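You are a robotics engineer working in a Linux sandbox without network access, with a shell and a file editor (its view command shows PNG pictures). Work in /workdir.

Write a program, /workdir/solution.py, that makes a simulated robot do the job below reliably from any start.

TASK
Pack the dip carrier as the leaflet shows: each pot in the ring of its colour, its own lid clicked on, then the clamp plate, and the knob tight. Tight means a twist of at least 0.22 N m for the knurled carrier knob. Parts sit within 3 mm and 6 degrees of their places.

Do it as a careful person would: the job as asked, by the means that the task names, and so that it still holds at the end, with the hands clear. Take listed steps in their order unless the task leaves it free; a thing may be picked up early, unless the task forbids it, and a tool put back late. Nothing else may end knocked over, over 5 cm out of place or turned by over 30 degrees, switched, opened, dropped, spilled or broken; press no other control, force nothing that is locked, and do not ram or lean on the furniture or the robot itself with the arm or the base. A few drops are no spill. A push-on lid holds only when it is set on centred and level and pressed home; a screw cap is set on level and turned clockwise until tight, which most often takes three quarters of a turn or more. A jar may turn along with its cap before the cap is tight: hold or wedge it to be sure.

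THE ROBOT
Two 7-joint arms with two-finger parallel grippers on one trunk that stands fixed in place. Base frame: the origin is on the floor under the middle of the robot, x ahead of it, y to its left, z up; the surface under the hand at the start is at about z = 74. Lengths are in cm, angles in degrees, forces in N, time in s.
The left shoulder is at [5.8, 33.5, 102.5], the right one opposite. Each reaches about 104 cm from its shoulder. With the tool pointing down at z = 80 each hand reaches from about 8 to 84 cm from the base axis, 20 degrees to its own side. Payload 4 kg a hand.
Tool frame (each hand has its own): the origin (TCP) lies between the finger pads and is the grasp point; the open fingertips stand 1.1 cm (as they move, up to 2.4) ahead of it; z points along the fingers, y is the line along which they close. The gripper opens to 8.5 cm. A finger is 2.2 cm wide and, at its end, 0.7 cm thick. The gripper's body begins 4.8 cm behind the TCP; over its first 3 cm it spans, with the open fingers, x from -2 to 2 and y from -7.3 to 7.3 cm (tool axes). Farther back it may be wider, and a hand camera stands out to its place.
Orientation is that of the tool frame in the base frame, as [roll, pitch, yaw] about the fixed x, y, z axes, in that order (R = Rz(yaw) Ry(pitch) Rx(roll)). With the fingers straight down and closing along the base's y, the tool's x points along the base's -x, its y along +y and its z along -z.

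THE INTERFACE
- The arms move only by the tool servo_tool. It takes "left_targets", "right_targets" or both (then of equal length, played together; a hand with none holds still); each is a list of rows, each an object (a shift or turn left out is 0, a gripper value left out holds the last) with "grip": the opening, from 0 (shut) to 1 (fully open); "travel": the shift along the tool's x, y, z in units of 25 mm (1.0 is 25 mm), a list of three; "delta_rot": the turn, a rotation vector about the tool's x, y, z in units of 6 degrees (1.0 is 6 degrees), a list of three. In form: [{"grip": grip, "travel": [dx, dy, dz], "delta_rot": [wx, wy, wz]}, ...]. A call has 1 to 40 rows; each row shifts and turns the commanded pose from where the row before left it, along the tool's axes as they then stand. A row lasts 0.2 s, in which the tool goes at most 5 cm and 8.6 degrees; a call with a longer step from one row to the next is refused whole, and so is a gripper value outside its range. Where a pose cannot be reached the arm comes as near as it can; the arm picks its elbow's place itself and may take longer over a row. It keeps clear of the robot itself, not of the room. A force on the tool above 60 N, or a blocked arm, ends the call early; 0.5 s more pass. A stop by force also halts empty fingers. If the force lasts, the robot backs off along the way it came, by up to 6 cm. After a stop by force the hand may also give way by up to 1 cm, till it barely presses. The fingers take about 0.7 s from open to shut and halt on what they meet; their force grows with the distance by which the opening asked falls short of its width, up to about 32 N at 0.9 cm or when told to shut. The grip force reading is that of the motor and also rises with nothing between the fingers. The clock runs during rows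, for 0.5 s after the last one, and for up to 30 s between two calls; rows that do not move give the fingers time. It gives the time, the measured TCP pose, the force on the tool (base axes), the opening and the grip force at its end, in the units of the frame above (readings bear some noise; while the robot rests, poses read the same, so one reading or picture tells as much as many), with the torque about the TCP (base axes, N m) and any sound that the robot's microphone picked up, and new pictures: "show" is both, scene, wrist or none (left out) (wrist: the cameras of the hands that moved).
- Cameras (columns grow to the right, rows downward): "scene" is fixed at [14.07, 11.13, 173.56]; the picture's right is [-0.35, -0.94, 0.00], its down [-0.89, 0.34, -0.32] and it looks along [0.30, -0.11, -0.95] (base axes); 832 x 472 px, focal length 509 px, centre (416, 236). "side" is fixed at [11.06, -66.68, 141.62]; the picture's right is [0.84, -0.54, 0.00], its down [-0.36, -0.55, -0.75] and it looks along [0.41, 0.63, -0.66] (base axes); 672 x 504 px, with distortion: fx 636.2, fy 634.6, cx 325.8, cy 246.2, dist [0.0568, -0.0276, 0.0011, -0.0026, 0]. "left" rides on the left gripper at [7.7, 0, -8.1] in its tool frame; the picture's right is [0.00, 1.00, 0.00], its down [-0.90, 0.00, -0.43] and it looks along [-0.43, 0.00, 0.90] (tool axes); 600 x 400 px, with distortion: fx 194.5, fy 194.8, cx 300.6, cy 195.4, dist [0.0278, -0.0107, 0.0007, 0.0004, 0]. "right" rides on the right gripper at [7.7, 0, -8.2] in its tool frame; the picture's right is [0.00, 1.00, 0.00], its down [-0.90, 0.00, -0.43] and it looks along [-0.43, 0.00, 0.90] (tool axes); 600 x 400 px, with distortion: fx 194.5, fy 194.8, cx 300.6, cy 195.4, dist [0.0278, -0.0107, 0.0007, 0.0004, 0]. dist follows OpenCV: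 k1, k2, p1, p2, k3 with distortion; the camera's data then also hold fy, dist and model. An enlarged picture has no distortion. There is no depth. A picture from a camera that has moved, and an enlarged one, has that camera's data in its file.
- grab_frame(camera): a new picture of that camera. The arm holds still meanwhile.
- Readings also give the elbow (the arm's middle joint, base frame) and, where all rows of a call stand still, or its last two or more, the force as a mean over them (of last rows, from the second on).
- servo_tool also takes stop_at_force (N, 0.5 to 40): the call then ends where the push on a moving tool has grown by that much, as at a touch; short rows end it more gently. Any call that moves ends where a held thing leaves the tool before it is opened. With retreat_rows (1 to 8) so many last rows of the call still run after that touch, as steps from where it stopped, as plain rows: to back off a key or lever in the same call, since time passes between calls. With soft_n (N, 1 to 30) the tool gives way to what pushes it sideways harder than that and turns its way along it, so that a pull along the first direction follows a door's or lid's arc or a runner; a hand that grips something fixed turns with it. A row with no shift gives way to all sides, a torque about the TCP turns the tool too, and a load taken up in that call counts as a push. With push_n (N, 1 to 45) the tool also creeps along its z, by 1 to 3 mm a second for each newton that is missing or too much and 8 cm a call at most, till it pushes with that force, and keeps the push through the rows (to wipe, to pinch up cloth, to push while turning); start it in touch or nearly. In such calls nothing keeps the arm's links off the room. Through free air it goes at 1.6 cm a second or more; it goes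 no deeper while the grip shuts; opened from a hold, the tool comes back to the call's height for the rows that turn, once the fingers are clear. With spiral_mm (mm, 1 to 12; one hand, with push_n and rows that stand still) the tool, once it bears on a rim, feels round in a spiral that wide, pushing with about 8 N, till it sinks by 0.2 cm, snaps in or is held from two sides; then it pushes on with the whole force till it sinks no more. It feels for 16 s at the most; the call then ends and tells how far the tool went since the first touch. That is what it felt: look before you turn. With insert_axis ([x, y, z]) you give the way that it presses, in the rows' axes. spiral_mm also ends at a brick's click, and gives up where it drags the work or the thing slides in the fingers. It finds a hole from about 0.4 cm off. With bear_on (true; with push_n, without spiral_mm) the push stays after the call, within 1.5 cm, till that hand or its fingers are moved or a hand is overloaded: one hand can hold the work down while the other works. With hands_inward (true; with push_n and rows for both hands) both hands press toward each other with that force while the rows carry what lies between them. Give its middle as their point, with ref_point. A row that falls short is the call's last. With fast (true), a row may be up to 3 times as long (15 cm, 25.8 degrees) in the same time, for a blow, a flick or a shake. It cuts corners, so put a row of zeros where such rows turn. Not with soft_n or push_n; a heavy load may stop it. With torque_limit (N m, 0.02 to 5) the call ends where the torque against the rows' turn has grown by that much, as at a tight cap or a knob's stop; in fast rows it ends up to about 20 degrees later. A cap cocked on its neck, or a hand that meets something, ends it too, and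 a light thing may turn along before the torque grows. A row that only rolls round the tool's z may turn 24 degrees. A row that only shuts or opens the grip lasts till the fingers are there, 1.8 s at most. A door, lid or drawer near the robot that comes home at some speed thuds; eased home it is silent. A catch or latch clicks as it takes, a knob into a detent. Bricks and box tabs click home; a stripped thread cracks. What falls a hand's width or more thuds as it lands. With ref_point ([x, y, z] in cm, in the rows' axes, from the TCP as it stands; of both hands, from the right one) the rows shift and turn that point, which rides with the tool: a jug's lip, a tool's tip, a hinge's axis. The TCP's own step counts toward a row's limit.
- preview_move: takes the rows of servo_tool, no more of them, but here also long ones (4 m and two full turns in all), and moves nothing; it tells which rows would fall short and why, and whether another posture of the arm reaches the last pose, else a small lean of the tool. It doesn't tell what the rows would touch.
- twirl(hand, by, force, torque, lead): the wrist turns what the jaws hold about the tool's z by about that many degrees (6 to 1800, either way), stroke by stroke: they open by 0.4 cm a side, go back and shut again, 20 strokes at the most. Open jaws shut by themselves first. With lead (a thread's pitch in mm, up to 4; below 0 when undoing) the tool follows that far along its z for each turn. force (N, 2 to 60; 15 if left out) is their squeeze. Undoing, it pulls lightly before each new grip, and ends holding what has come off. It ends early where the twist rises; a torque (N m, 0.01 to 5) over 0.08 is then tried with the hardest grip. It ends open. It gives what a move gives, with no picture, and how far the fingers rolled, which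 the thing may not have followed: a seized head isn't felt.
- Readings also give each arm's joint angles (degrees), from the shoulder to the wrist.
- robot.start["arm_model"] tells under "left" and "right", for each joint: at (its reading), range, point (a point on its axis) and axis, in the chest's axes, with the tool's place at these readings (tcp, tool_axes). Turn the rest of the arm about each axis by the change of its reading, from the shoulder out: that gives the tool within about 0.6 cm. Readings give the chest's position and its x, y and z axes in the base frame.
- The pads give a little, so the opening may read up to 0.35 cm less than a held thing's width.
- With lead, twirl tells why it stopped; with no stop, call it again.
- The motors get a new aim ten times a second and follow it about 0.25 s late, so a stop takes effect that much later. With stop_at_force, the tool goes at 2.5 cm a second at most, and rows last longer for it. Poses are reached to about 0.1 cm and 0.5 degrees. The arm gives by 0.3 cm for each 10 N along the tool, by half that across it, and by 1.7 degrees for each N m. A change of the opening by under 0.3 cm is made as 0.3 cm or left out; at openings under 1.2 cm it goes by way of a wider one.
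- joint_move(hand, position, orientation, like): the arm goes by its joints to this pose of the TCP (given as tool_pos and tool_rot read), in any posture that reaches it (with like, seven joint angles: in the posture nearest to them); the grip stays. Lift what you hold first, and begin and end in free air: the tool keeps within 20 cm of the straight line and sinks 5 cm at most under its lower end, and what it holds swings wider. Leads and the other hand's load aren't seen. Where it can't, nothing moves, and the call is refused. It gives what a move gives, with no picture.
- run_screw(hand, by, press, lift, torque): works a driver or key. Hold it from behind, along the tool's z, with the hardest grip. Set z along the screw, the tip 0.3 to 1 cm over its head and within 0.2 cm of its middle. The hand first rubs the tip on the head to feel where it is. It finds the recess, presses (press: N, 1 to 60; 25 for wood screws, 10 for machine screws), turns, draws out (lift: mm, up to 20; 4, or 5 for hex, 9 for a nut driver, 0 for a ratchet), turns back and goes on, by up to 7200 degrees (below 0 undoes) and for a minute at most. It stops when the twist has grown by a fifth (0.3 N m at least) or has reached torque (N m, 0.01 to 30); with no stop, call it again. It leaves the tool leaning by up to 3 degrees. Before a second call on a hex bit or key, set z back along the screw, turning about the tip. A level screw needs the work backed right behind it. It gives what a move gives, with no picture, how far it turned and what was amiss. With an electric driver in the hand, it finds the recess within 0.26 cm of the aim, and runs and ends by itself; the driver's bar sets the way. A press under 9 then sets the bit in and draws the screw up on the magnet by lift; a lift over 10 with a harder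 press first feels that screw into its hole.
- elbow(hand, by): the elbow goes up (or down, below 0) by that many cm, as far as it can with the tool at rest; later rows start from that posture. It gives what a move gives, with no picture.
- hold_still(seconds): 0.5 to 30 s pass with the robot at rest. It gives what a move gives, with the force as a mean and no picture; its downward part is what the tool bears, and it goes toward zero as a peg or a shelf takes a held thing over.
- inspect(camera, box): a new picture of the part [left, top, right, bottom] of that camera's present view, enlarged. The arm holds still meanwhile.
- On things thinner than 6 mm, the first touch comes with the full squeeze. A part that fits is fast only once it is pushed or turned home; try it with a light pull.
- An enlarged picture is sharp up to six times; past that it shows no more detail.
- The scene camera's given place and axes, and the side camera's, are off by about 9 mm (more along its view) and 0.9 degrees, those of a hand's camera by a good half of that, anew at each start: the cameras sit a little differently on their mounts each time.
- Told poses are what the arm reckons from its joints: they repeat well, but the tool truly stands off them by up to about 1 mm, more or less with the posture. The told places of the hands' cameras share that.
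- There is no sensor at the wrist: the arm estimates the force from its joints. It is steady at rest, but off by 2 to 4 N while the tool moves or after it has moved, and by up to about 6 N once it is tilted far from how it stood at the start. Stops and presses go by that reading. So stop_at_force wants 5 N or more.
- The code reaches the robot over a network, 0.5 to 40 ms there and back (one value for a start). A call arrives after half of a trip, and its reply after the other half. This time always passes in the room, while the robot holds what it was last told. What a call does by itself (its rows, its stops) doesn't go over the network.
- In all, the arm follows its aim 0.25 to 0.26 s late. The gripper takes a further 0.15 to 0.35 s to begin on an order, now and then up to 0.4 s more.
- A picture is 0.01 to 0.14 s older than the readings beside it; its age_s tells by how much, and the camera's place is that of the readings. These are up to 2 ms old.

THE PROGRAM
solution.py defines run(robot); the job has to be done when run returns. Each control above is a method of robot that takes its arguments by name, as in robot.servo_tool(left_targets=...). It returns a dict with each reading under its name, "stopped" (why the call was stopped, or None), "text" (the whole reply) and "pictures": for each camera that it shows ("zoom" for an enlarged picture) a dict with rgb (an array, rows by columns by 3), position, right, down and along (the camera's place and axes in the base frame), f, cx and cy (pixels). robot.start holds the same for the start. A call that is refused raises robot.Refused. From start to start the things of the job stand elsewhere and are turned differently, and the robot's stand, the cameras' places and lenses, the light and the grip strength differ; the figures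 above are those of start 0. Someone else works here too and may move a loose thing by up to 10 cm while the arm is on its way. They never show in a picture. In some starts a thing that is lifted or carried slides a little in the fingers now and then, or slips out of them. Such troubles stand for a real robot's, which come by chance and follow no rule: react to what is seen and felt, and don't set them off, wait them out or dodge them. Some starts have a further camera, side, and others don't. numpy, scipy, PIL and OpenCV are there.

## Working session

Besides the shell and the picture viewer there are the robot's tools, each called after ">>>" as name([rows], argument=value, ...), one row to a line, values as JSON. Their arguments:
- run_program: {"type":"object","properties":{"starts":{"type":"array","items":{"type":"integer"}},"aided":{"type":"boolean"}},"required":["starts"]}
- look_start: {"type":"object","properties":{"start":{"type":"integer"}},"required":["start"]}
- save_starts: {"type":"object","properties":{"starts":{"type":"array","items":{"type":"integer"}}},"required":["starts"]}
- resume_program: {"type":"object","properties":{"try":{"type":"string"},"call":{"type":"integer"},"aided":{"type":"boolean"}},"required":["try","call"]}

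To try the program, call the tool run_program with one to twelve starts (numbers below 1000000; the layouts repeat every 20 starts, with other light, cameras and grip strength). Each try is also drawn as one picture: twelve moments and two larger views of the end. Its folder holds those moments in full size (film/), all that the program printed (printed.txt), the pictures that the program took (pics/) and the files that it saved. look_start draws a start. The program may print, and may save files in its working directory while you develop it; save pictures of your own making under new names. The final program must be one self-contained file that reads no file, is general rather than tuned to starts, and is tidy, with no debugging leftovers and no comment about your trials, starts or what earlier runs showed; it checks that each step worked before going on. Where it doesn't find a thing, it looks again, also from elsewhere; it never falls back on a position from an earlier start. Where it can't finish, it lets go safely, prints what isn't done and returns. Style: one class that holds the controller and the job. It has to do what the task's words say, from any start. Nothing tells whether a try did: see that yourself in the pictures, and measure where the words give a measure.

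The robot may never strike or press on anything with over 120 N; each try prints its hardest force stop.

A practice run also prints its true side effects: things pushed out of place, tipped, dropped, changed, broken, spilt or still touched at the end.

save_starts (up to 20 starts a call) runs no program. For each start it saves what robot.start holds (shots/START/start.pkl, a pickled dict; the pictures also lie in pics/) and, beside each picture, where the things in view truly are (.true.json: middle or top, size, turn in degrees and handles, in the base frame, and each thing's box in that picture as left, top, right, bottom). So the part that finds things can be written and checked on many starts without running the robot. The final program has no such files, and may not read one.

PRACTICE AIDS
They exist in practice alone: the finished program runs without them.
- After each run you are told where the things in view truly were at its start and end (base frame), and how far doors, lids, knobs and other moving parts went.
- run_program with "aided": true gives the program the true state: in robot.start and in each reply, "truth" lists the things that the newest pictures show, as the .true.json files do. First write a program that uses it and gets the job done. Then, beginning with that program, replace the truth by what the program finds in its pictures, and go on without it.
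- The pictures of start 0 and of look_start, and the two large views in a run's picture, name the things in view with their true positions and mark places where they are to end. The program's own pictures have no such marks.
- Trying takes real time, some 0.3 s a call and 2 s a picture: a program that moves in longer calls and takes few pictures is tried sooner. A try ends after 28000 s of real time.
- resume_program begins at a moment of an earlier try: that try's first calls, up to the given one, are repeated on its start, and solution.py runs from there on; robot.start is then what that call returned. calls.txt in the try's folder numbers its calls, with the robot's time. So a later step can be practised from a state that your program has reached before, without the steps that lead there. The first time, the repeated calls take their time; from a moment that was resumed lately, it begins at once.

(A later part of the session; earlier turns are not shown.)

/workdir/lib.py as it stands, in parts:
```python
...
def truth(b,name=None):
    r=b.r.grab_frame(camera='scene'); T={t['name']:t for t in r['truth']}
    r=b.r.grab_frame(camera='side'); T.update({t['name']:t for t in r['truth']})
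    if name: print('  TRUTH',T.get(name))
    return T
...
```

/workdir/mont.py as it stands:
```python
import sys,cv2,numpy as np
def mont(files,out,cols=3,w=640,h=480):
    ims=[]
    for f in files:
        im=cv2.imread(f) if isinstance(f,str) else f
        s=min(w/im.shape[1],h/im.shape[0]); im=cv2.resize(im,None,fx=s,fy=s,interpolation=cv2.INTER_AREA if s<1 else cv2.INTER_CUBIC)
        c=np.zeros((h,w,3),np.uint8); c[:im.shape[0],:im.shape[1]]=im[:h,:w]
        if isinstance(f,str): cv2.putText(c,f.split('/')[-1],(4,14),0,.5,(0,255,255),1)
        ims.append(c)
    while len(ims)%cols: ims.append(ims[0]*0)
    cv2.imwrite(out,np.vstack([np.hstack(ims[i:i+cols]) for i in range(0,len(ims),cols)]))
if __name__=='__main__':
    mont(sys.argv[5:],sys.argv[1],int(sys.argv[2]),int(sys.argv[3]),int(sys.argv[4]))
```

View /workdir/v/a.png

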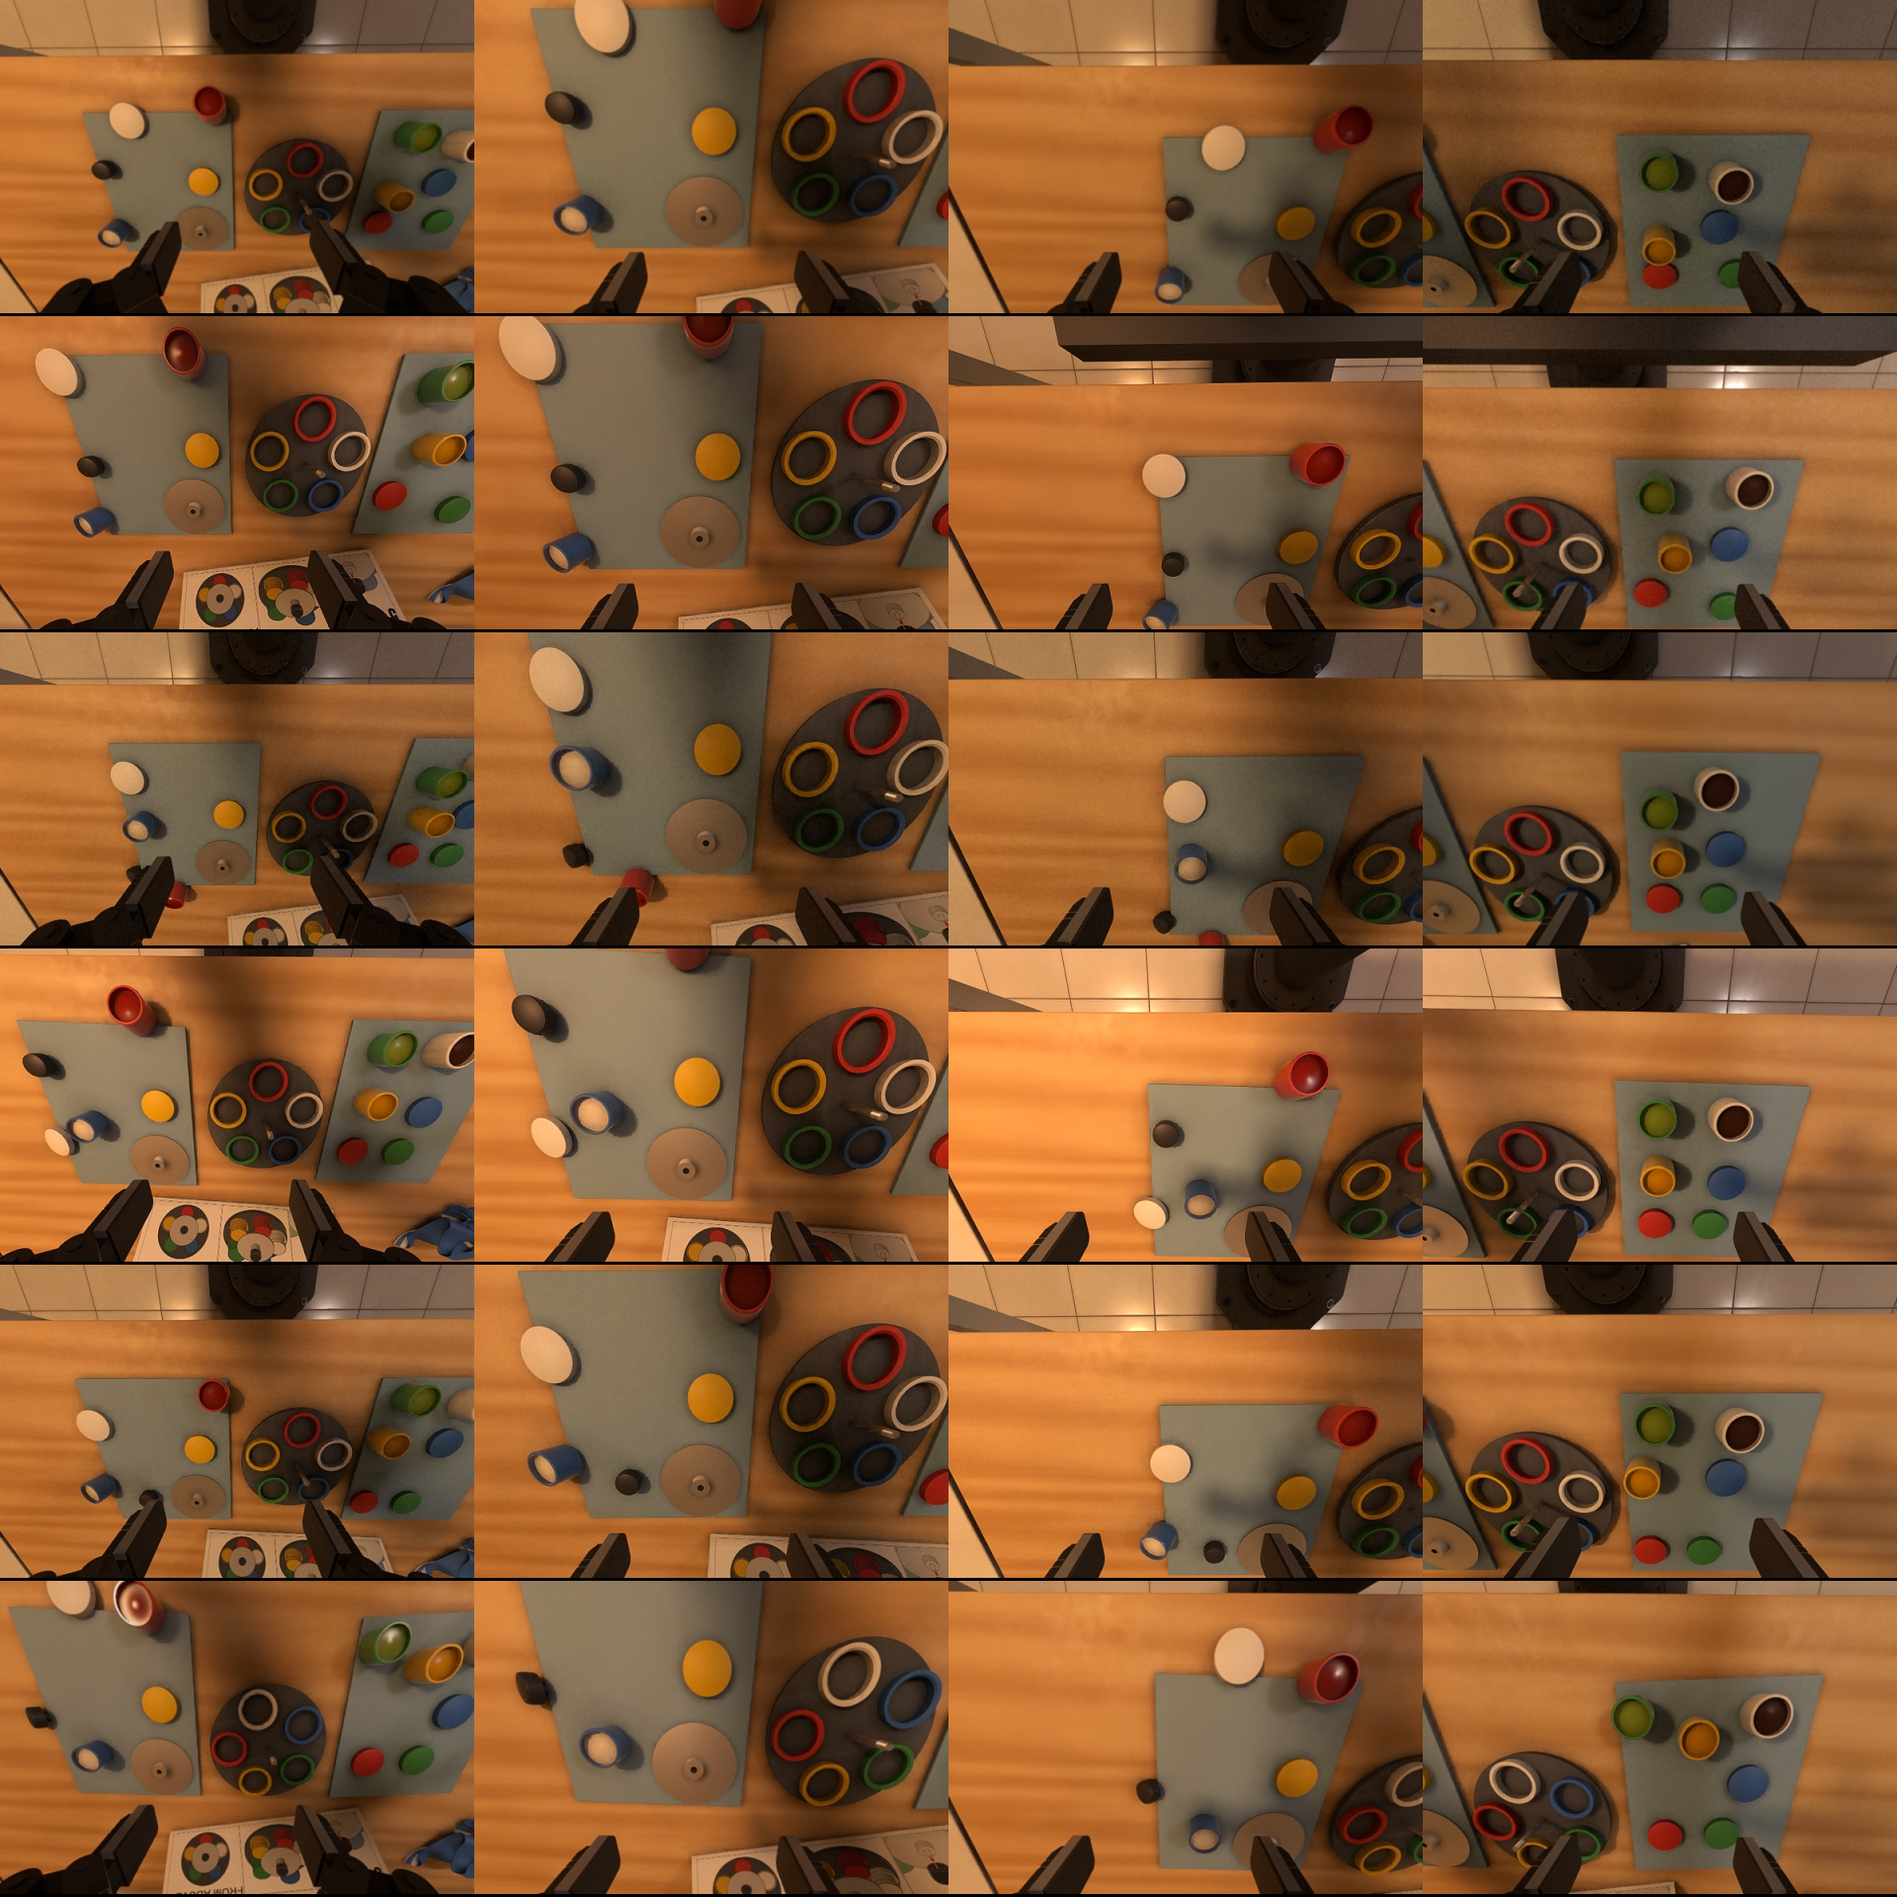

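View /workdir/v/b.png

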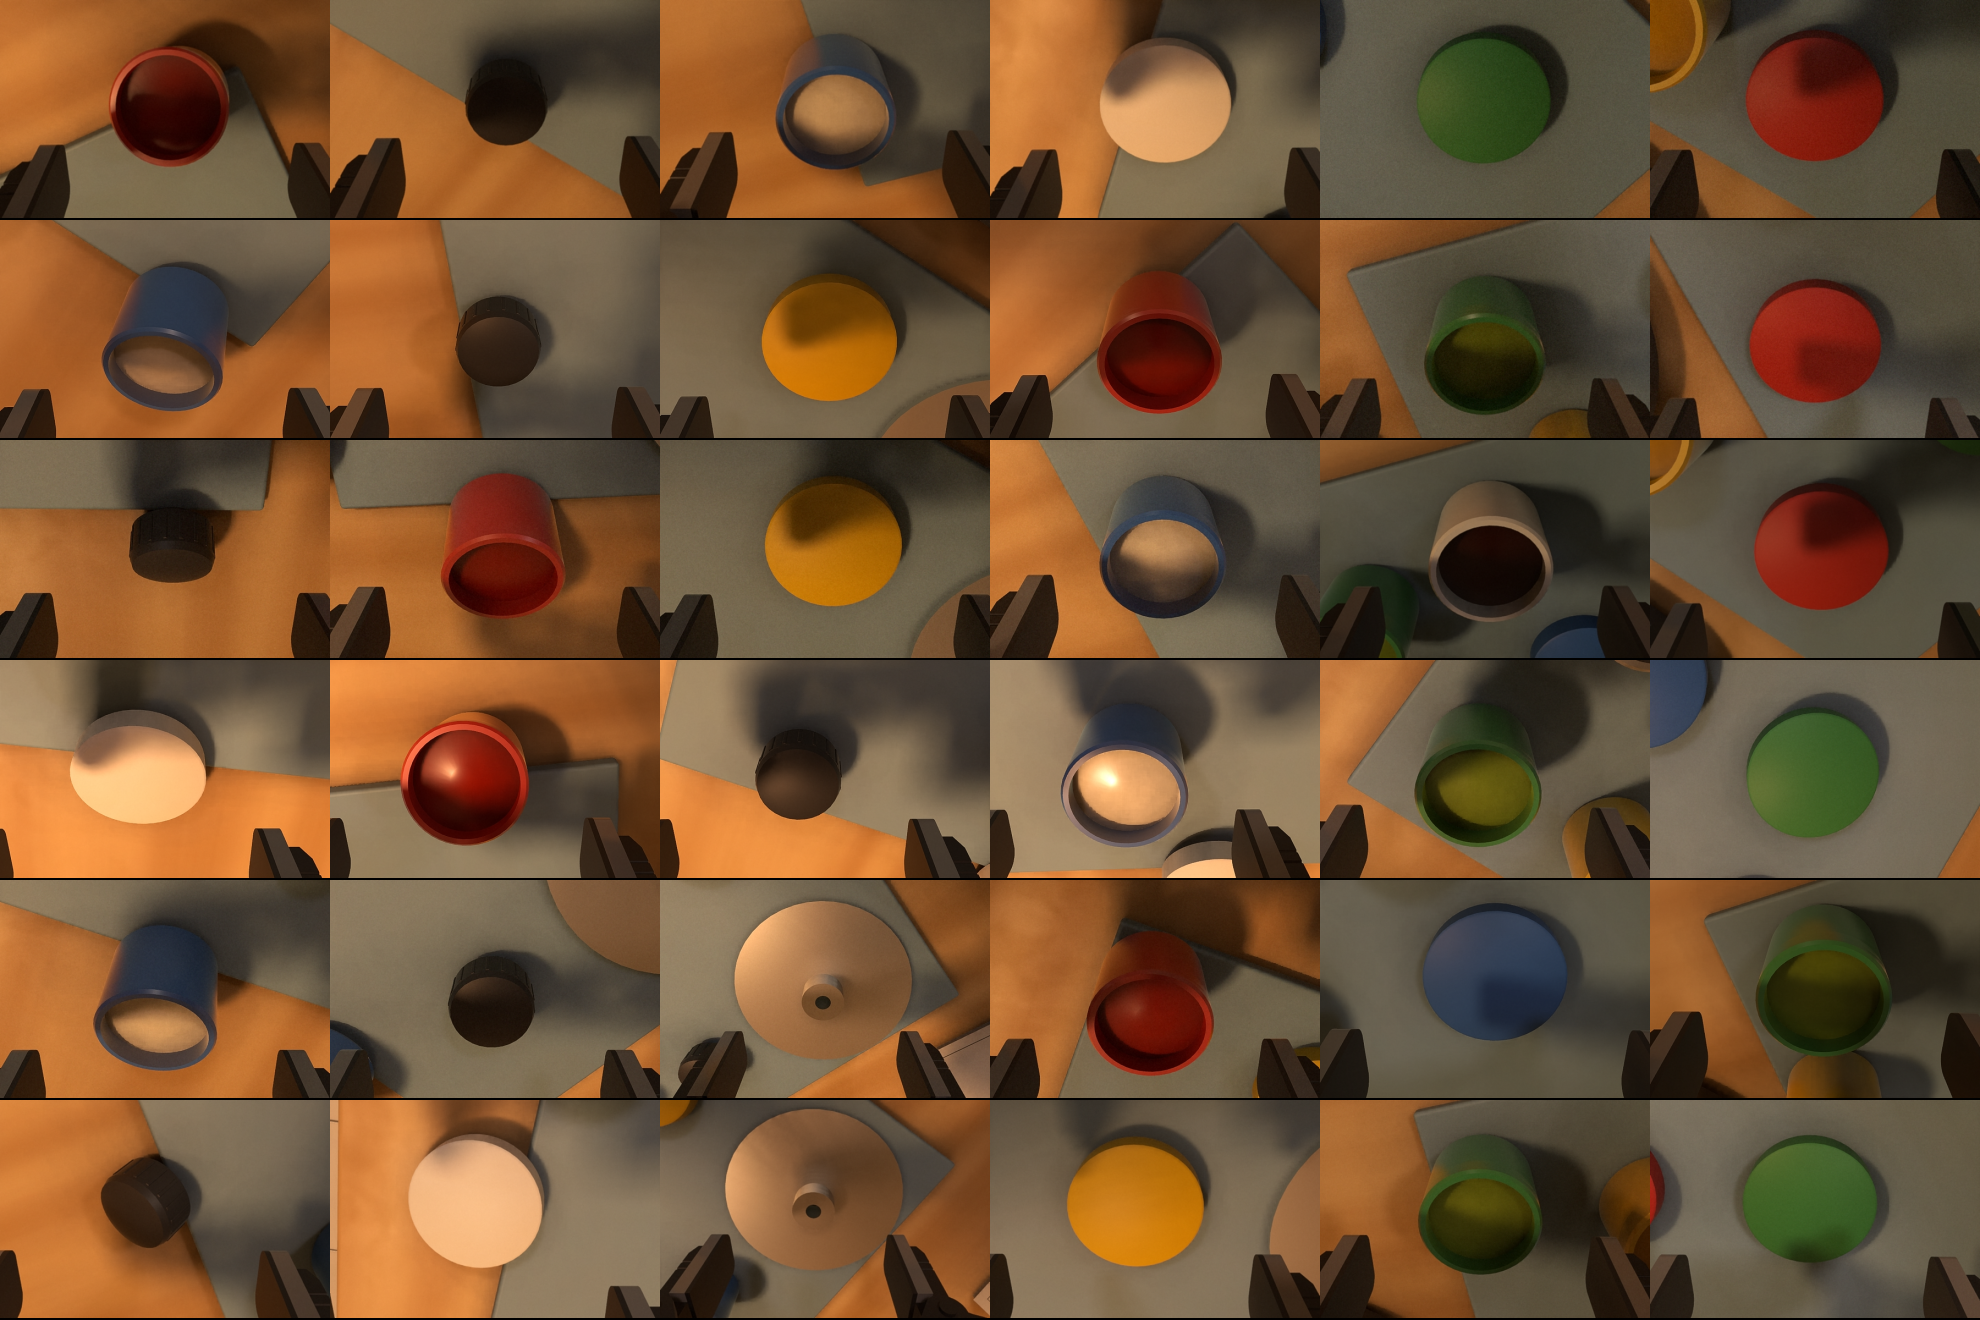

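```bash
cd /workdir; cat > vis.py <<'EOF'
"""Pack the dip carrier: pots into their rings, lids clicked on, clamp plate, knob tight.

Lengths are in cm, angles in degrees, forces in N. Every part is round, so it is found by
fitting its outline to the edges in the hand cameras' pictures.
"""
from types import SimpleNamespace as Record

import cv2
import numpy as np
from scipy.ndimage import gaussian_filter1d, maximum_filter, maximum_filter1d
from scipy.optimize import least_squares
from scipy.spatial.transform import Rotation

UP = np.array([0.0, 0.0, 1.0])
COLOURS = ("white", "blue", "green", "yellow", "red")
TABLE_Z, BOARD = 74.0, 0.8
BASE_RADIUS, BASE_HEIGHT = 10.3, 1.6
RING_CIRCLE, RING_OUTER, RING_INNER, RING_HEIGHT = 6.8, 3.07, 2.44, 1.25
POST_RADIUS, POST_HEIGHT = 0.4, 7.3
RINGS = RING_CIRCLE * np.array([[np.cos(a), np.sin(a), 0] for a in np.radians(72 * np.arange(5))])

# A part's place is the middle of its top face (the plate's: of its hub; the carrier's: of its
# base). Its solids are cylinders, as (radius, top, bottom) along its axis from there.
SOLIDS = {
    "pot": [(2.35, 0, -4.0)],
    "lid": [(2.75, 0, -1.1)],
    "plate": [(1.3, 0, -1.4), (5.8, -1.4, -1.7)],
    "knob": [(1.68, 0, -2.0), (1.0, -2.0, -2.5)],
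    "carrier": [(POST_RADIUS, POST_HEIGHT, 0)],
}


# ---------------------------------------------------------------- geometry

def unit(v):
    return v / np.maximum(np.linalg.norm(v, axis=-1, keepdims=True), 1e-9)


def turn(vector):
    return Rotation.from_rotvec(vector, degrees=True).as_matrix()


def swing(a, b):
    """The shortest rotation that takes direction a to direction b."""
    return turn(unit(np.cross(a, b)) * angle(a, b))


def angle(a, b):
    return float(np.degrees(np.arctan2(np.linalg.norm(np.cross(a, b)), np.dot(a, b))))


def flat_distance(a, b):
    return float(np.hypot(a[0] - b[0], a[1] - b[1]))


def make_body(kind, pos, rot=None, colour=None):
    return Record(kind=kind, colour=colour, pos=np.array(pos, float),
                  rot=np.eye(3) if rot is None else rot, score=0.0)


def moved(body, pos=None, rot=None):
    return make_body(body.kind, body.pos if pos is None else pos,
                     body.rot if rot is None else rot, body.colour)


def tilt_of(body):
    return angle(body.rot[:, 2], UP)


def cylinders(body):
    """The body's solids as (middle of the top, axis, radius, length)."""
    axis = body.rot[:, 2]
    return [(body.pos + axis * top, axis, radius, top - bottom)
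            for radius, top, bottom in SOLIDS[body.kind]]


def z_range(body):
    """Height of the body's lowest and highest point."""
    heights = [top[2] - axis[2] * depth + side * radius * np.hypot(axis[0], axis[1])
               for top, axis, radius, length in cylinders(body)
               for depth in (0, length) for side in (-1, 1)]
    return min(heights), max(heights)


def tip_reach(width):
    """How far the fingertips stand ahead of the TCP; they swing on 5.7 cm links."""
    return np.sqrt(5.714 ** 2 - (width / 2 - 0.49) ** 2) - 3.27


def finger_cylinders(pos, rot, width):
    """Pads, brackets and links of both fingers, coarsely."""
    layout = [(-0.7, 0.4, 0, 0.42), (0, 0.4, 0, 0.42), (0.7, 0.4, 0, 0.42),
              (0, 1.0, 0.9, 0.95), (0, 1.9, 3.7, 1.9)]
    return [(pos + rot @ [x, side * (width / 2 + out), tip_reach(width) - back], rot[:, 2], radius, 8.0)
            for side in (-1, 1) for x, out, back, radius in layout]


def hidden(points, eye, solids):
    """Which points lie behind one of the cylinders, seen from the eye."""
    blocked = np.zeros(len(points), bool)
    ray = eye - points
    for top, axis, radius, length in solids:
        start = points - top
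        h, dh = start @ axis, ray @ axis + 1e-9
        ends = np.sort([-h / dh, (-length - h) / dh], axis=0).clip(0.004, 1)
        side, dside = start - np.outer(h, axis), ray - np.outer(dh, axis)
        t = np.clip(-(side * dside).sum(1) / ((dside ** 2).sum(1) + 1e-9), ends[0], ends[1])
        blocked |= (ends[0] < ends[1]) & (((side + t[:, None] * dside) ** 2).sum(1) < radius ** 2)
    return blocked


# ---------------------------------------------------------------- outlines

def contour(style, radius, height, count, centre=(0, 0, 0), bottom=None):
    """Rows (x, y, z, radius, a, b, straight) of points on one visible edge of a cylinder.

    A point lies a + b * graze round from the side that faces the camera, graze being the
    angle at which the line of sight touches the wall.
    """
    s = (np.arange(count) + 0.5) / count * 2 - 1
    a, b, z = {
        "rim": (np.pi * s, 0 * s, height + 0 * s),
        "foot": (0 * s, 0.85 * s, height + 0 * s),
        "back": (np.pi + 1.6 * s, 0 * s, height + 0 * s),
        "well": (np.pi + 1.1 * s, 0 * s, height + 0 * s),
        "wall": (0 * s, np.sign(s), height + np.abs(s) * ((bottom or 0) - height)),
    }[style]
    return np.column_stack([centre[0] + 0 * s, centre[1] + 0 * s, z, radius + 0 * s, a, b,
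                            (style == "wall") + 0 * s])


OUTLINES = {kind: np.vstack(rows) for kind, rows in {
    "pot": [contour("back", 2.31, -0.04, 28), contour("rim", 2.05, 0, 48), contour("foot", 2.33, -3.95, 22),
            contour("well", 2.05, -0.75, 14), contour("wall", 2.35, -0.5, 20, bottom=-3.7)],
    "lid": [contour("rim", 2.75, 0, 72), contour("foot", 2.75, -1.1, 28)],
    "plate": [contour("rim", 5.8, -1.4, 90), contour("rim", 1.3, 0, 24), contour("rim", 0.46, 0, 12),
              contour("foot", 1.3, -1.4, 8), contour("wall", 1.3, -0.2, 6, bottom=-1.2)],
    "knob": [contour("back", 1.63, 0, 30), contour("rim", 1.63, 0, 24), contour("foot", 1.65, -2.0, 26),
             contour("wall", 1.68, -0.3, 14, bottom=-1.8)],
    "carrier": [contour("rim", BASE_RADIUS, 0, 90), contour("rim", 0.32, POST_HEIGHT, 8)]
    + [rows for ring in RINGS for rows in (
        contour("rim", RING_OUTER, RING_HEIGHT, 36, ring), contour("foot", RING_OUTER, 0, 12, ring),
        contour("rim", RING_INNER, RING_HEIGHT - 0.2, 28, ring))],
}.items()}


def outline(body, eye):
    """Points on the body's edges as seen from the eye, their tangents, and which are in sight."""
    rows = OUTLINES[body.kind]
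    axis, radius, straight = body.rot[:, 2], rows[:, 3], rows[:, 6] > 0
    centres = body.pos + rows[:, :3] @ body.rot.T
    above = (eye - centres) @ axis
    toward = eye - centres - np.outer(above, axis) + 1e-6 * body.rot[:, 0]
    distance = np.linalg.norm(toward, axis=1)
    toward = unit(toward)
    phase = (rows[:, 4] + rows[:, 5] * np.arccos(np.minimum(radius / distance, 1)))[:, None]
    outward = toward * np.cos(phase) + np.cross(axis, toward) * np.sin(phase)
    tangents = np.where(straight[:, None], axis, np.cross(axis, outward))
    in_sight = (rows[:, 5] == 0) | (distance > radius + 0.12 * np.abs(above))
    return centres + outward * radius[:, None], tangents, in_sight


# ---------------------------------------------------------------- pictures

def make_view(picture, mount, tool, width):
    """A picture made ready for edge fitting; mount is the camera's error (shift, turn)."""
    rgb = picture["rgb"].astype(np.float32)
    image = cv2.GaussianBlur(np.log(rgb + 0.4 * rgb.mean(2, keepdims=True) + 14), (0, 0), 0.8)
    axes = Rotation.from_matrix(np.array([picture[k] for k in ("right", "down", "along")]).T).as_matrix()
    view = Record(rgb=rgb, image=image, told=(np.array(picture["position"], float), axes),
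                  f=picture["f"], centre=np.array([picture["cx"], picture["cy"]]) - 0.5,
                  grain=float(np.median(np.linalg.norm(image[:, 2:] - image[:, :-2], axis=2))) / 2,
                  fingers=finger_cylinders(*tool, width))
    return remount(view, mount)


def remount(view, mount):
    view.eye = view.told[0] + view.told[1] @ mount[:3]
    view.axes = view.told[1] @ turn(mount[3:])
    return view


def project(view, points):
    local = (points - view.eye) @ view.axes
    return view.centre + view.f * local[..., :2] / np.maximum(local[..., 2:], 0.1)


def in_frame(view, pixels, margin=4):
    height, width = view.image.shape[:2]
    return ((pixels > margin) & (pixels < [width - 1 - margin, height - 1 - margin])).all(-1)


def sample(image, pixels):
    return cv2.remap(image, pixels.astype(np.float32), None, cv2.INTER_LINEAR,
                     borderMode=cv2.BORDER_REPLICATE)


def scan_edges(body, view, reach, others=()):
    """Scan the picture across the body's outline, by reach cm to either side.

    Gives for each point in sight the edges along its scan line (0..1), where they lie (cm), and
    how a shift and a turn of the body move the point along that line.
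    """
    points, tangents, keep = outline(body, view.eye)
    pixels = project(view, points)
    keep &= in_frame(view, pixels)
    solids = view.fingers + [c for other in others for c in cylinders(other)]
    keep[keep] = ~hidden(points[keep], view.eye, solids)
    if keep.sum() < 8:
        return None
    points, tangents, pixels = points[keep], tangents[keep], pixels[keep]
    along = unit(project(view, points + 0.01 * tangents) - pixels)
    across = along[:, ::-1] * [1, -1]
    motion = np.stack([((project(view, points + step) - pixels) * across).sum(1)
                       for step in 0.01 * np.eye(3)], 1) / 0.01
    scale = np.linalg.norm(motion, axis=1).mean()
    half = int(np.ceil(reach * scale)) + 3
    line = pixels[:, None] + across[:, None] * np.arange(-half - 1, half + 2)[:, None]
    strips = [sample(view.image, line + k * along[:, None]) for k in (-1.8, 0, 1.8)]
    mean = sum(strips) / 3
    slope = np.linalg.norm(mean[:, 2:] - mean[:, :-2], axis=2) / 2
    skew = np.linalg.norm(strips[2] - strips[0], axis=2)[:, 1:-1] / 3.6
    before, after = np.roll(slope, 1, 1), np.roll(slope, -1, 1)
    peak = (slope >= before) & (slope > after)
    peak[:, [0, -1]] = False
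    floor = 1.5 * view.grain + 0.006
    edges = peak * slope ** 3 / (slope ** 3 + floor ** 3) * np.clip(1 - (1.5 * skew / (slope + 1e-6)) ** 2, 0, 1)
    edges *= np.sqrt(slope / (maximum_filter1d(slope, 7, axis=1) + 1e-6))
    shift = np.where(peak, 0.5 * (before - after) / np.minimum(before - 2 * slope + after, -1e-6), 0)
    motion /= scale
    return Record(points=points, pixels=pixels, across=across, scale=scale, half=half, edges=edges,
                  offsets=(np.arange(-half, half + 1) + shift) / scale, share=keep.mean(),
                  motion=np.hstack([motion, np.radians(np.cross(points - body.pos, motion))]))


def nearest_edges(scan, blur):
    """For each point of a scan the offset of its likeliest edge, and how well that fits (0..1)."""
    blur = max(blur, 0.9 / scan.scale)
    fits = scan.edges * np.exp(-0.5 * (scan.offsets / blur) ** 2)
    rows, best = np.arange(len(fits)), fits.argmax(1)
    return scan.offsets[rows, best], fits[rows, best]


def fit(body, views, spread, reach, others=(), polish=True):
    """The body, moved so that its outline lies on the pictures' edges, with a score (0..1).

    spread is the doubt about its place and turn (x, y, z in cm, then in degrees), reach how far
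    off its outline may be. A random search closes in, least squares finish.
    """
    random = np.random.default_rng(1)
    stiffness = np.diag(1 / np.maximum(spread, 1e-3) ** 2)
    body, total = moved(body), np.zeros(6)
    stages = [r for r in reach * 0.62 ** np.arange(8) if r > 0.07]
    for stage, search in [(r, True) for r in stages] + [(r, False) for r in (0.07, 0.045, 0.03)[:3 * polish]]:
        scans = [s for s in (scan_edges(body, v, 2.5 * stage, others) for v in views) if s]
        if not scans:
            return body
        motion = np.vstack([s.motion for s in scans])
        if search:
            root = np.linalg.cholesky(np.linalg.inv(motion.T @ motion / len(motion) * 5 / stage ** 2 + stiffness))
            tables = [gaussian_filter1d(s.edges, max(0.22 * stage * s.scale, 0.7), axis=1, mode="constant")
                      * 2.5 * max(0.22 * stage * s.scale, 0.7) for s in scans]
            step = np.zeros(6)
            for size in (1.0, 0.5, 0.25):
                steps = step + size * random.standard_normal((300, 6)) @ root.T
                steps[0] = step
                gain = -0.008 * len(motion) * np.einsum("ij,jk,ik->i", steps + total, stiffness, steps + total)
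                for s, table in zip(scans, tables):
                    cells = np.rint(s.motion @ steps.T * s.scale + s.half).clip(0, 2 * s.half).astype(int)
                    gain += np.take_along_axis(np.minimum(table, 1), cells, 1).sum(0)
                step = steps[gain.argmax()]
        else:
            offsets, weights = np.hstack([nearest_edges(s, stage) for s in scans])
            weighted = motion.T * weights / 0.08 ** 2
            step = np.linalg.solve(weighted @ motion + stiffness, weighted @ offsets - stiffness @ total)
        total += step
        body.pos, body.rot = body.pos + step[:3], turn(step[3:]) @ body.rot
    body.score = support(body, views, others)
    return body


def support(body, views, others=()):
    """The share of the body's outline that the pictures show as edges."""
    scans = [s for s in (scan_edges(body, v, 0.15, others) for v in views) if s]
    if sum(s.share for s in scans) < 0.25:
        return 0.0
    return float(np.concatenate([nearest_edges(s, 0.05)[1] for s in scans]).mean())


def tint(body, views, radius, height=0.0, centre=(0, 0, 0)):
    """Median colour on a circle of the body, as shares of red, green and blue, and brightness."""
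    phase = np.linspace(0, 2 * np.pi, 40, endpoint=False)
    circle = np.column_stack([radius * np.cos(phase), radius * np.sin(phase), height + 0 * phase])
    points = body.pos + (circle + centre) @ body.rot.T
    seen = [np.empty((0, 3))]
    for view in views:
        pixels = project(view, points)
        keep = in_frame(view, pixels) & ~hidden(points, view.eye, view.fingers)
        seen.append(sample(view.rgb, pixels[None])[0][keep] + 2)
    seen = np.vstack(seen)
    if not len(seen):
        return np.zeros(3), 0.0
    return np.median(seen / seen.sum(1, keepdims=True), axis=0), float(np.median(seen.mean(1)))


GRID = 0.2


def circle_map(view, xs, ys, z, radius, blur=0.2):
    """For each cell of a level grid, how much of a circle about it the picture shows."""
    pixels = project(view, np.stack([*np.meshgrid(xs, ys, indexing="ij"), np.full((len(xs), len(ys)), z)], -1))
    level = cv2.GaussianBlur(sample(view.image, pixels), (0, 0), 0.7)
    gx, gy = (cv2.Sobel(level, cv2.CV_32F, *d, scale=1 / 8) for d in ((0, 1), (1, 0)))
    xx, yy, xy = (gx * gx).sum(2), (gy * gy).sum(2), (gx * gy).sum(2)
    norm = in_frame(view, pixels) / (cv2.dilate(xx + yy, np.ones((3, 3))) + 0.03 ** 2)
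    span = np.arange(-int(radius / GRID) - 4, int(radius / GRID) + 5) * GRID
    u, v = np.meshgrid(span, span, indexing="ij")
    ring = np.exp(-0.5 * ((np.hypot(u, v) - radius) / blur) ** 2) * GRID / (4 * np.pi * radius)
    phase = 2 * np.arctan2(v, u)
    return sum(cv2.filter2D(field * norm, -1, ring * wave, borderType=cv2.BORDER_CONSTANT)
               for field, wave in ((xx - yy, np.cos(phase)), (2 * xy, np.sin(phase))))


def spot_carrier(view, z, others=()):
    """The likeliest place of the five rings in one picture."""
    xs, ys = view.eye[0] + np.arange(-35, 35, GRID), view.eye[1] + np.arange(-40, 40, GRID)
    rings = sum(circle_map(view, xs, ys, z + RING_HEIGHT, r) for r in (RING_OUTER, RING_INNER))
    base = circle_map(view, xs, ys, z, BASE_RADIUS, 0.3)
    best = (-np.inf, None)
    for yaw in range(0, 72, 3):
        shifts = np.rint(RINGS @ turn(UP * yaw).T / GRID).astype(int)
        votes = 3 * base + sum(np.roll(rings, -shift[:2], (0, 1)) for shift in shifts)
        i, j = np.unravel_index(votes.argmax(), votes.shape)
        if votes[i, j] > best[0]:
            best = (votes[i, j], make_body("carrier", [xs[i], ys[j], z], turn(UP * yaw)))
    return fit(best[1], [view], (1, 1, 1, 1, 1, 4), 0.4, others)


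def calibrate(carrier, views):
    """The camera's error on its mount and the carrier's place, from views round the carrier."""
    matches = []
    for view in views:
        seen = fit(carrier, [view], (1, 1, 1, 1, 1, 3), 1.1)
        scan = scan_edges(seen, view, 0.15)
        if seen.score > 0.4:
            offsets, weights = nearest_edges(scan, 0.05)
            matches.append((view, (scan.points - seen.pos) @ seen.rot, scan, offsets, np.sqrt(weights)))
    if len(matches) < 3:
        return None

    def placed(x):
        return moved(carrier, carrier.pos + [x[6], x[7], 0], turn(UP * x[8]) @ carrier.rot)

    def misfit(x):
        body = placed(x)
        errors = [weights * (((project(remount(view, x[:6]), body.pos + local @ body.rot.T) - scan.pixels)
                              * scan.across).sum(1) / scan.scale - offsets)
                  for view, local, scan, offsets, weights in matches]
        return np.concatenate(errors + [0.1 * x[:6]])

    result = least_squares(misfit, np.zeros(9))
    return result.x[:6], placed(result.x), float(np.std(result.fun))
EOF
cat > ds.py <<'EOF'
import pickle,glob,numpy as np,cv2,re,time
from mont import mont
def load(d):
    ps=[pickle.load(open(f,'rb')) for f in sorted(glob.glob(d+'/pic*.pkl'))]
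    return ps,pickle.load(open(d+'/truth.pkl','rb'))
def draw(V,view,bodies,gain=1.4,k=2,others=()):
    im=cv2.resize(np.clip(view.rgb[...,::-1]*gain,0,255).astype(np.uint8),None,fx=k,fy=k,interpolation=cv2.INTER_CUBIC)
    for b in bodies:
        s=V.scan_edges(b,view,.15,others)
        if not s: continue
        o,w=V.nearest_edges(s,.05)
        for u,ww in zip(s.pixels,w): cv2.circle(im,tuple(np.round(((u+.5)*k-.5)*8).astype(int)),12,(255,255,0) if ww>.4 else (255,0,255),-1,cv2.LINE_AA,3)
        cv2.putText(im,f'{b.colour or ""} {b.kind} {b.score:.2f} t{V.tilt_of(b):.0f}',tuple((V.project(view,b.pos)*k-[60,0]).astype(int)),0,.7,(255,255,255),2)
    return im
EOF
cat > e1.py <<'EOF'
from ds import *
import vis as V
np.set_printoptions(precision=2,suppress=True)
out={}
for d in sorted(glob.glob('runs/007_*')):
    ps,T=load(d)
    for h in('right','left'):
        mk=lambda p,m=np.zeros(6):V.make_view(p,m,p['tool'],p['width'])
        t0=time.time()
        c=V.spot_carrier(mk([p for p in ps if p['hand']==h and p['tag']=='first'][0]),75.6)
        vs=[mk(p) for p in ps if p['hand']==h and p['tag']=='carrier']
        c0=V.make_body('carrier',[*c.pos[:2],75.6],V.turn(V.UP*np.degrees(np.arctan2(c.rot[1,0],c.rot[0,0]))))
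        t1=time.time(); m,c1,e=V.calibrate(c0,vs)
        print(d[9:],h,'%.2f'%c.score,c.pos,m,c1.pos[:2]-T['slate dip carrier']['centre'][:2],'%.1f'%((np.degrees(np.arctan2(c1.rot[1,0],c1.rot[0,0]))-T['slate dip carrier']['yaw'])%72),'%.3f'%e,np.array([V.support(c1,[V.remount(v,m)]) for v in vs]),'%.3f'%vs[0].grain,'%.1f %.1f'%(t1-t0,time.time()-t1))
        out[d,h]=(m,c1)
pickle.dump(out,open('cal.pkl','wb'))
EOF
python3 e1.py
```

```text
start1 right 0.74 [52.44  1.51 74.67] [-0.44  0.36 -0.92  0.05 -0.16  0.57] [-0.11 -0.13] 53.4 0.023 [0.82 0.79 0.78 0.76] 0.015 0.4 0.5
start1 left 0.73 [52.07  0.86 75.4 ] [-0.01  0.44 -0.05 -0.08  0.33 -0.03] [-0.11 -0.04] 53.7 0.021 [0.82 0.81 0.78 0.76] 0.026 0.3 0.5
start13 right 0.85 [43.43  1.48 75.48] [-0.11 -0.34 -0.31  0.16  0.01 -0.02] [-0.04 -0.03] 54.0 0.019 [0.85 0.86 0.85 0.84] 0.014 0.4 0.5
start13 left 0.79 [43.96  1.23 75.3 ] [-0.07 -0.43 -0.75  0.62  0.45 -0.16] [-0.04 -0.02] 53.8 0.022 [0.82 0.81 0.79 0.76] 0.022 0.3 0.4
start14 right 0.78 [54.06  5.87 75.53] [-0.29  0.31 -0.11  0.2   0.05 -0.34] [ 0.   -0.04] 54.3 0.018 [0.82 0.84 0.82 0.8 ] 0.023 0.3 0.4
start14 left 0.75 [54.27  5.82 75.23] [-0.21 -0.17 -0.38 -0.46  0.08 -0.  ] [ 0. -0.] 54.2 0.020 [0.84 0.83 0.82 0.81] 0.011 0.2 0.4
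start17 right 0.84 [47.9  -5.33 75.53] [ 1.06 -0.1  -0.1  -0.04  0.22  0.19] [-0.03 -0.08] 53.9 0.020 [0.84 0.85 0.82 0.82] 0.014 0.5 0.9
start17 left 0.78 [47.81 -4.47 75.61] [ 0.17 -0.01 -0.05  0.27  0.36 -0.69] [ 0.03 -0.13] 54.0 0.018 [0.84 0.84 0.85 0.83] 0.017 0.3 0.4
start7 right 0.80 [53.15  0.89 75.79] [ 0.31 -0.44 -0.11 -0.16 -0.36 -0.04] [ 0.04 -0.02] 54.2 0.019 [0.85 0.83 0.81 0.81] 0.017 0.4 0.4
start7 left 0.78 [51.88  1.46 75.99] [-0.16  0.33  0.82 -0.76 -0.53 -0.03] [ 0.09 -0.01] 53.9 0.018 [0.84 0.87 0.85 0.83] 0.012 0.2 0.3
start9 right 0.82 [46.88 -4.68 75.4 ] [ 0.74  0.25 -0.11 -0.13  0.06 -0.19] [0.02 0.07] 53.7 0.018 [0.81 0.87 0.83 0.84] 0.013 0.3 0.3
start9 left 0.79 [46.86 -3.99 74.98] [ 0.28  0.06 -0.45 -0.46 -0.38 -0.29] [-0.07  0.09] 53.3 0.019 [0.84 0.86 0.84 0.83] 0.014 0.2 0.4
```

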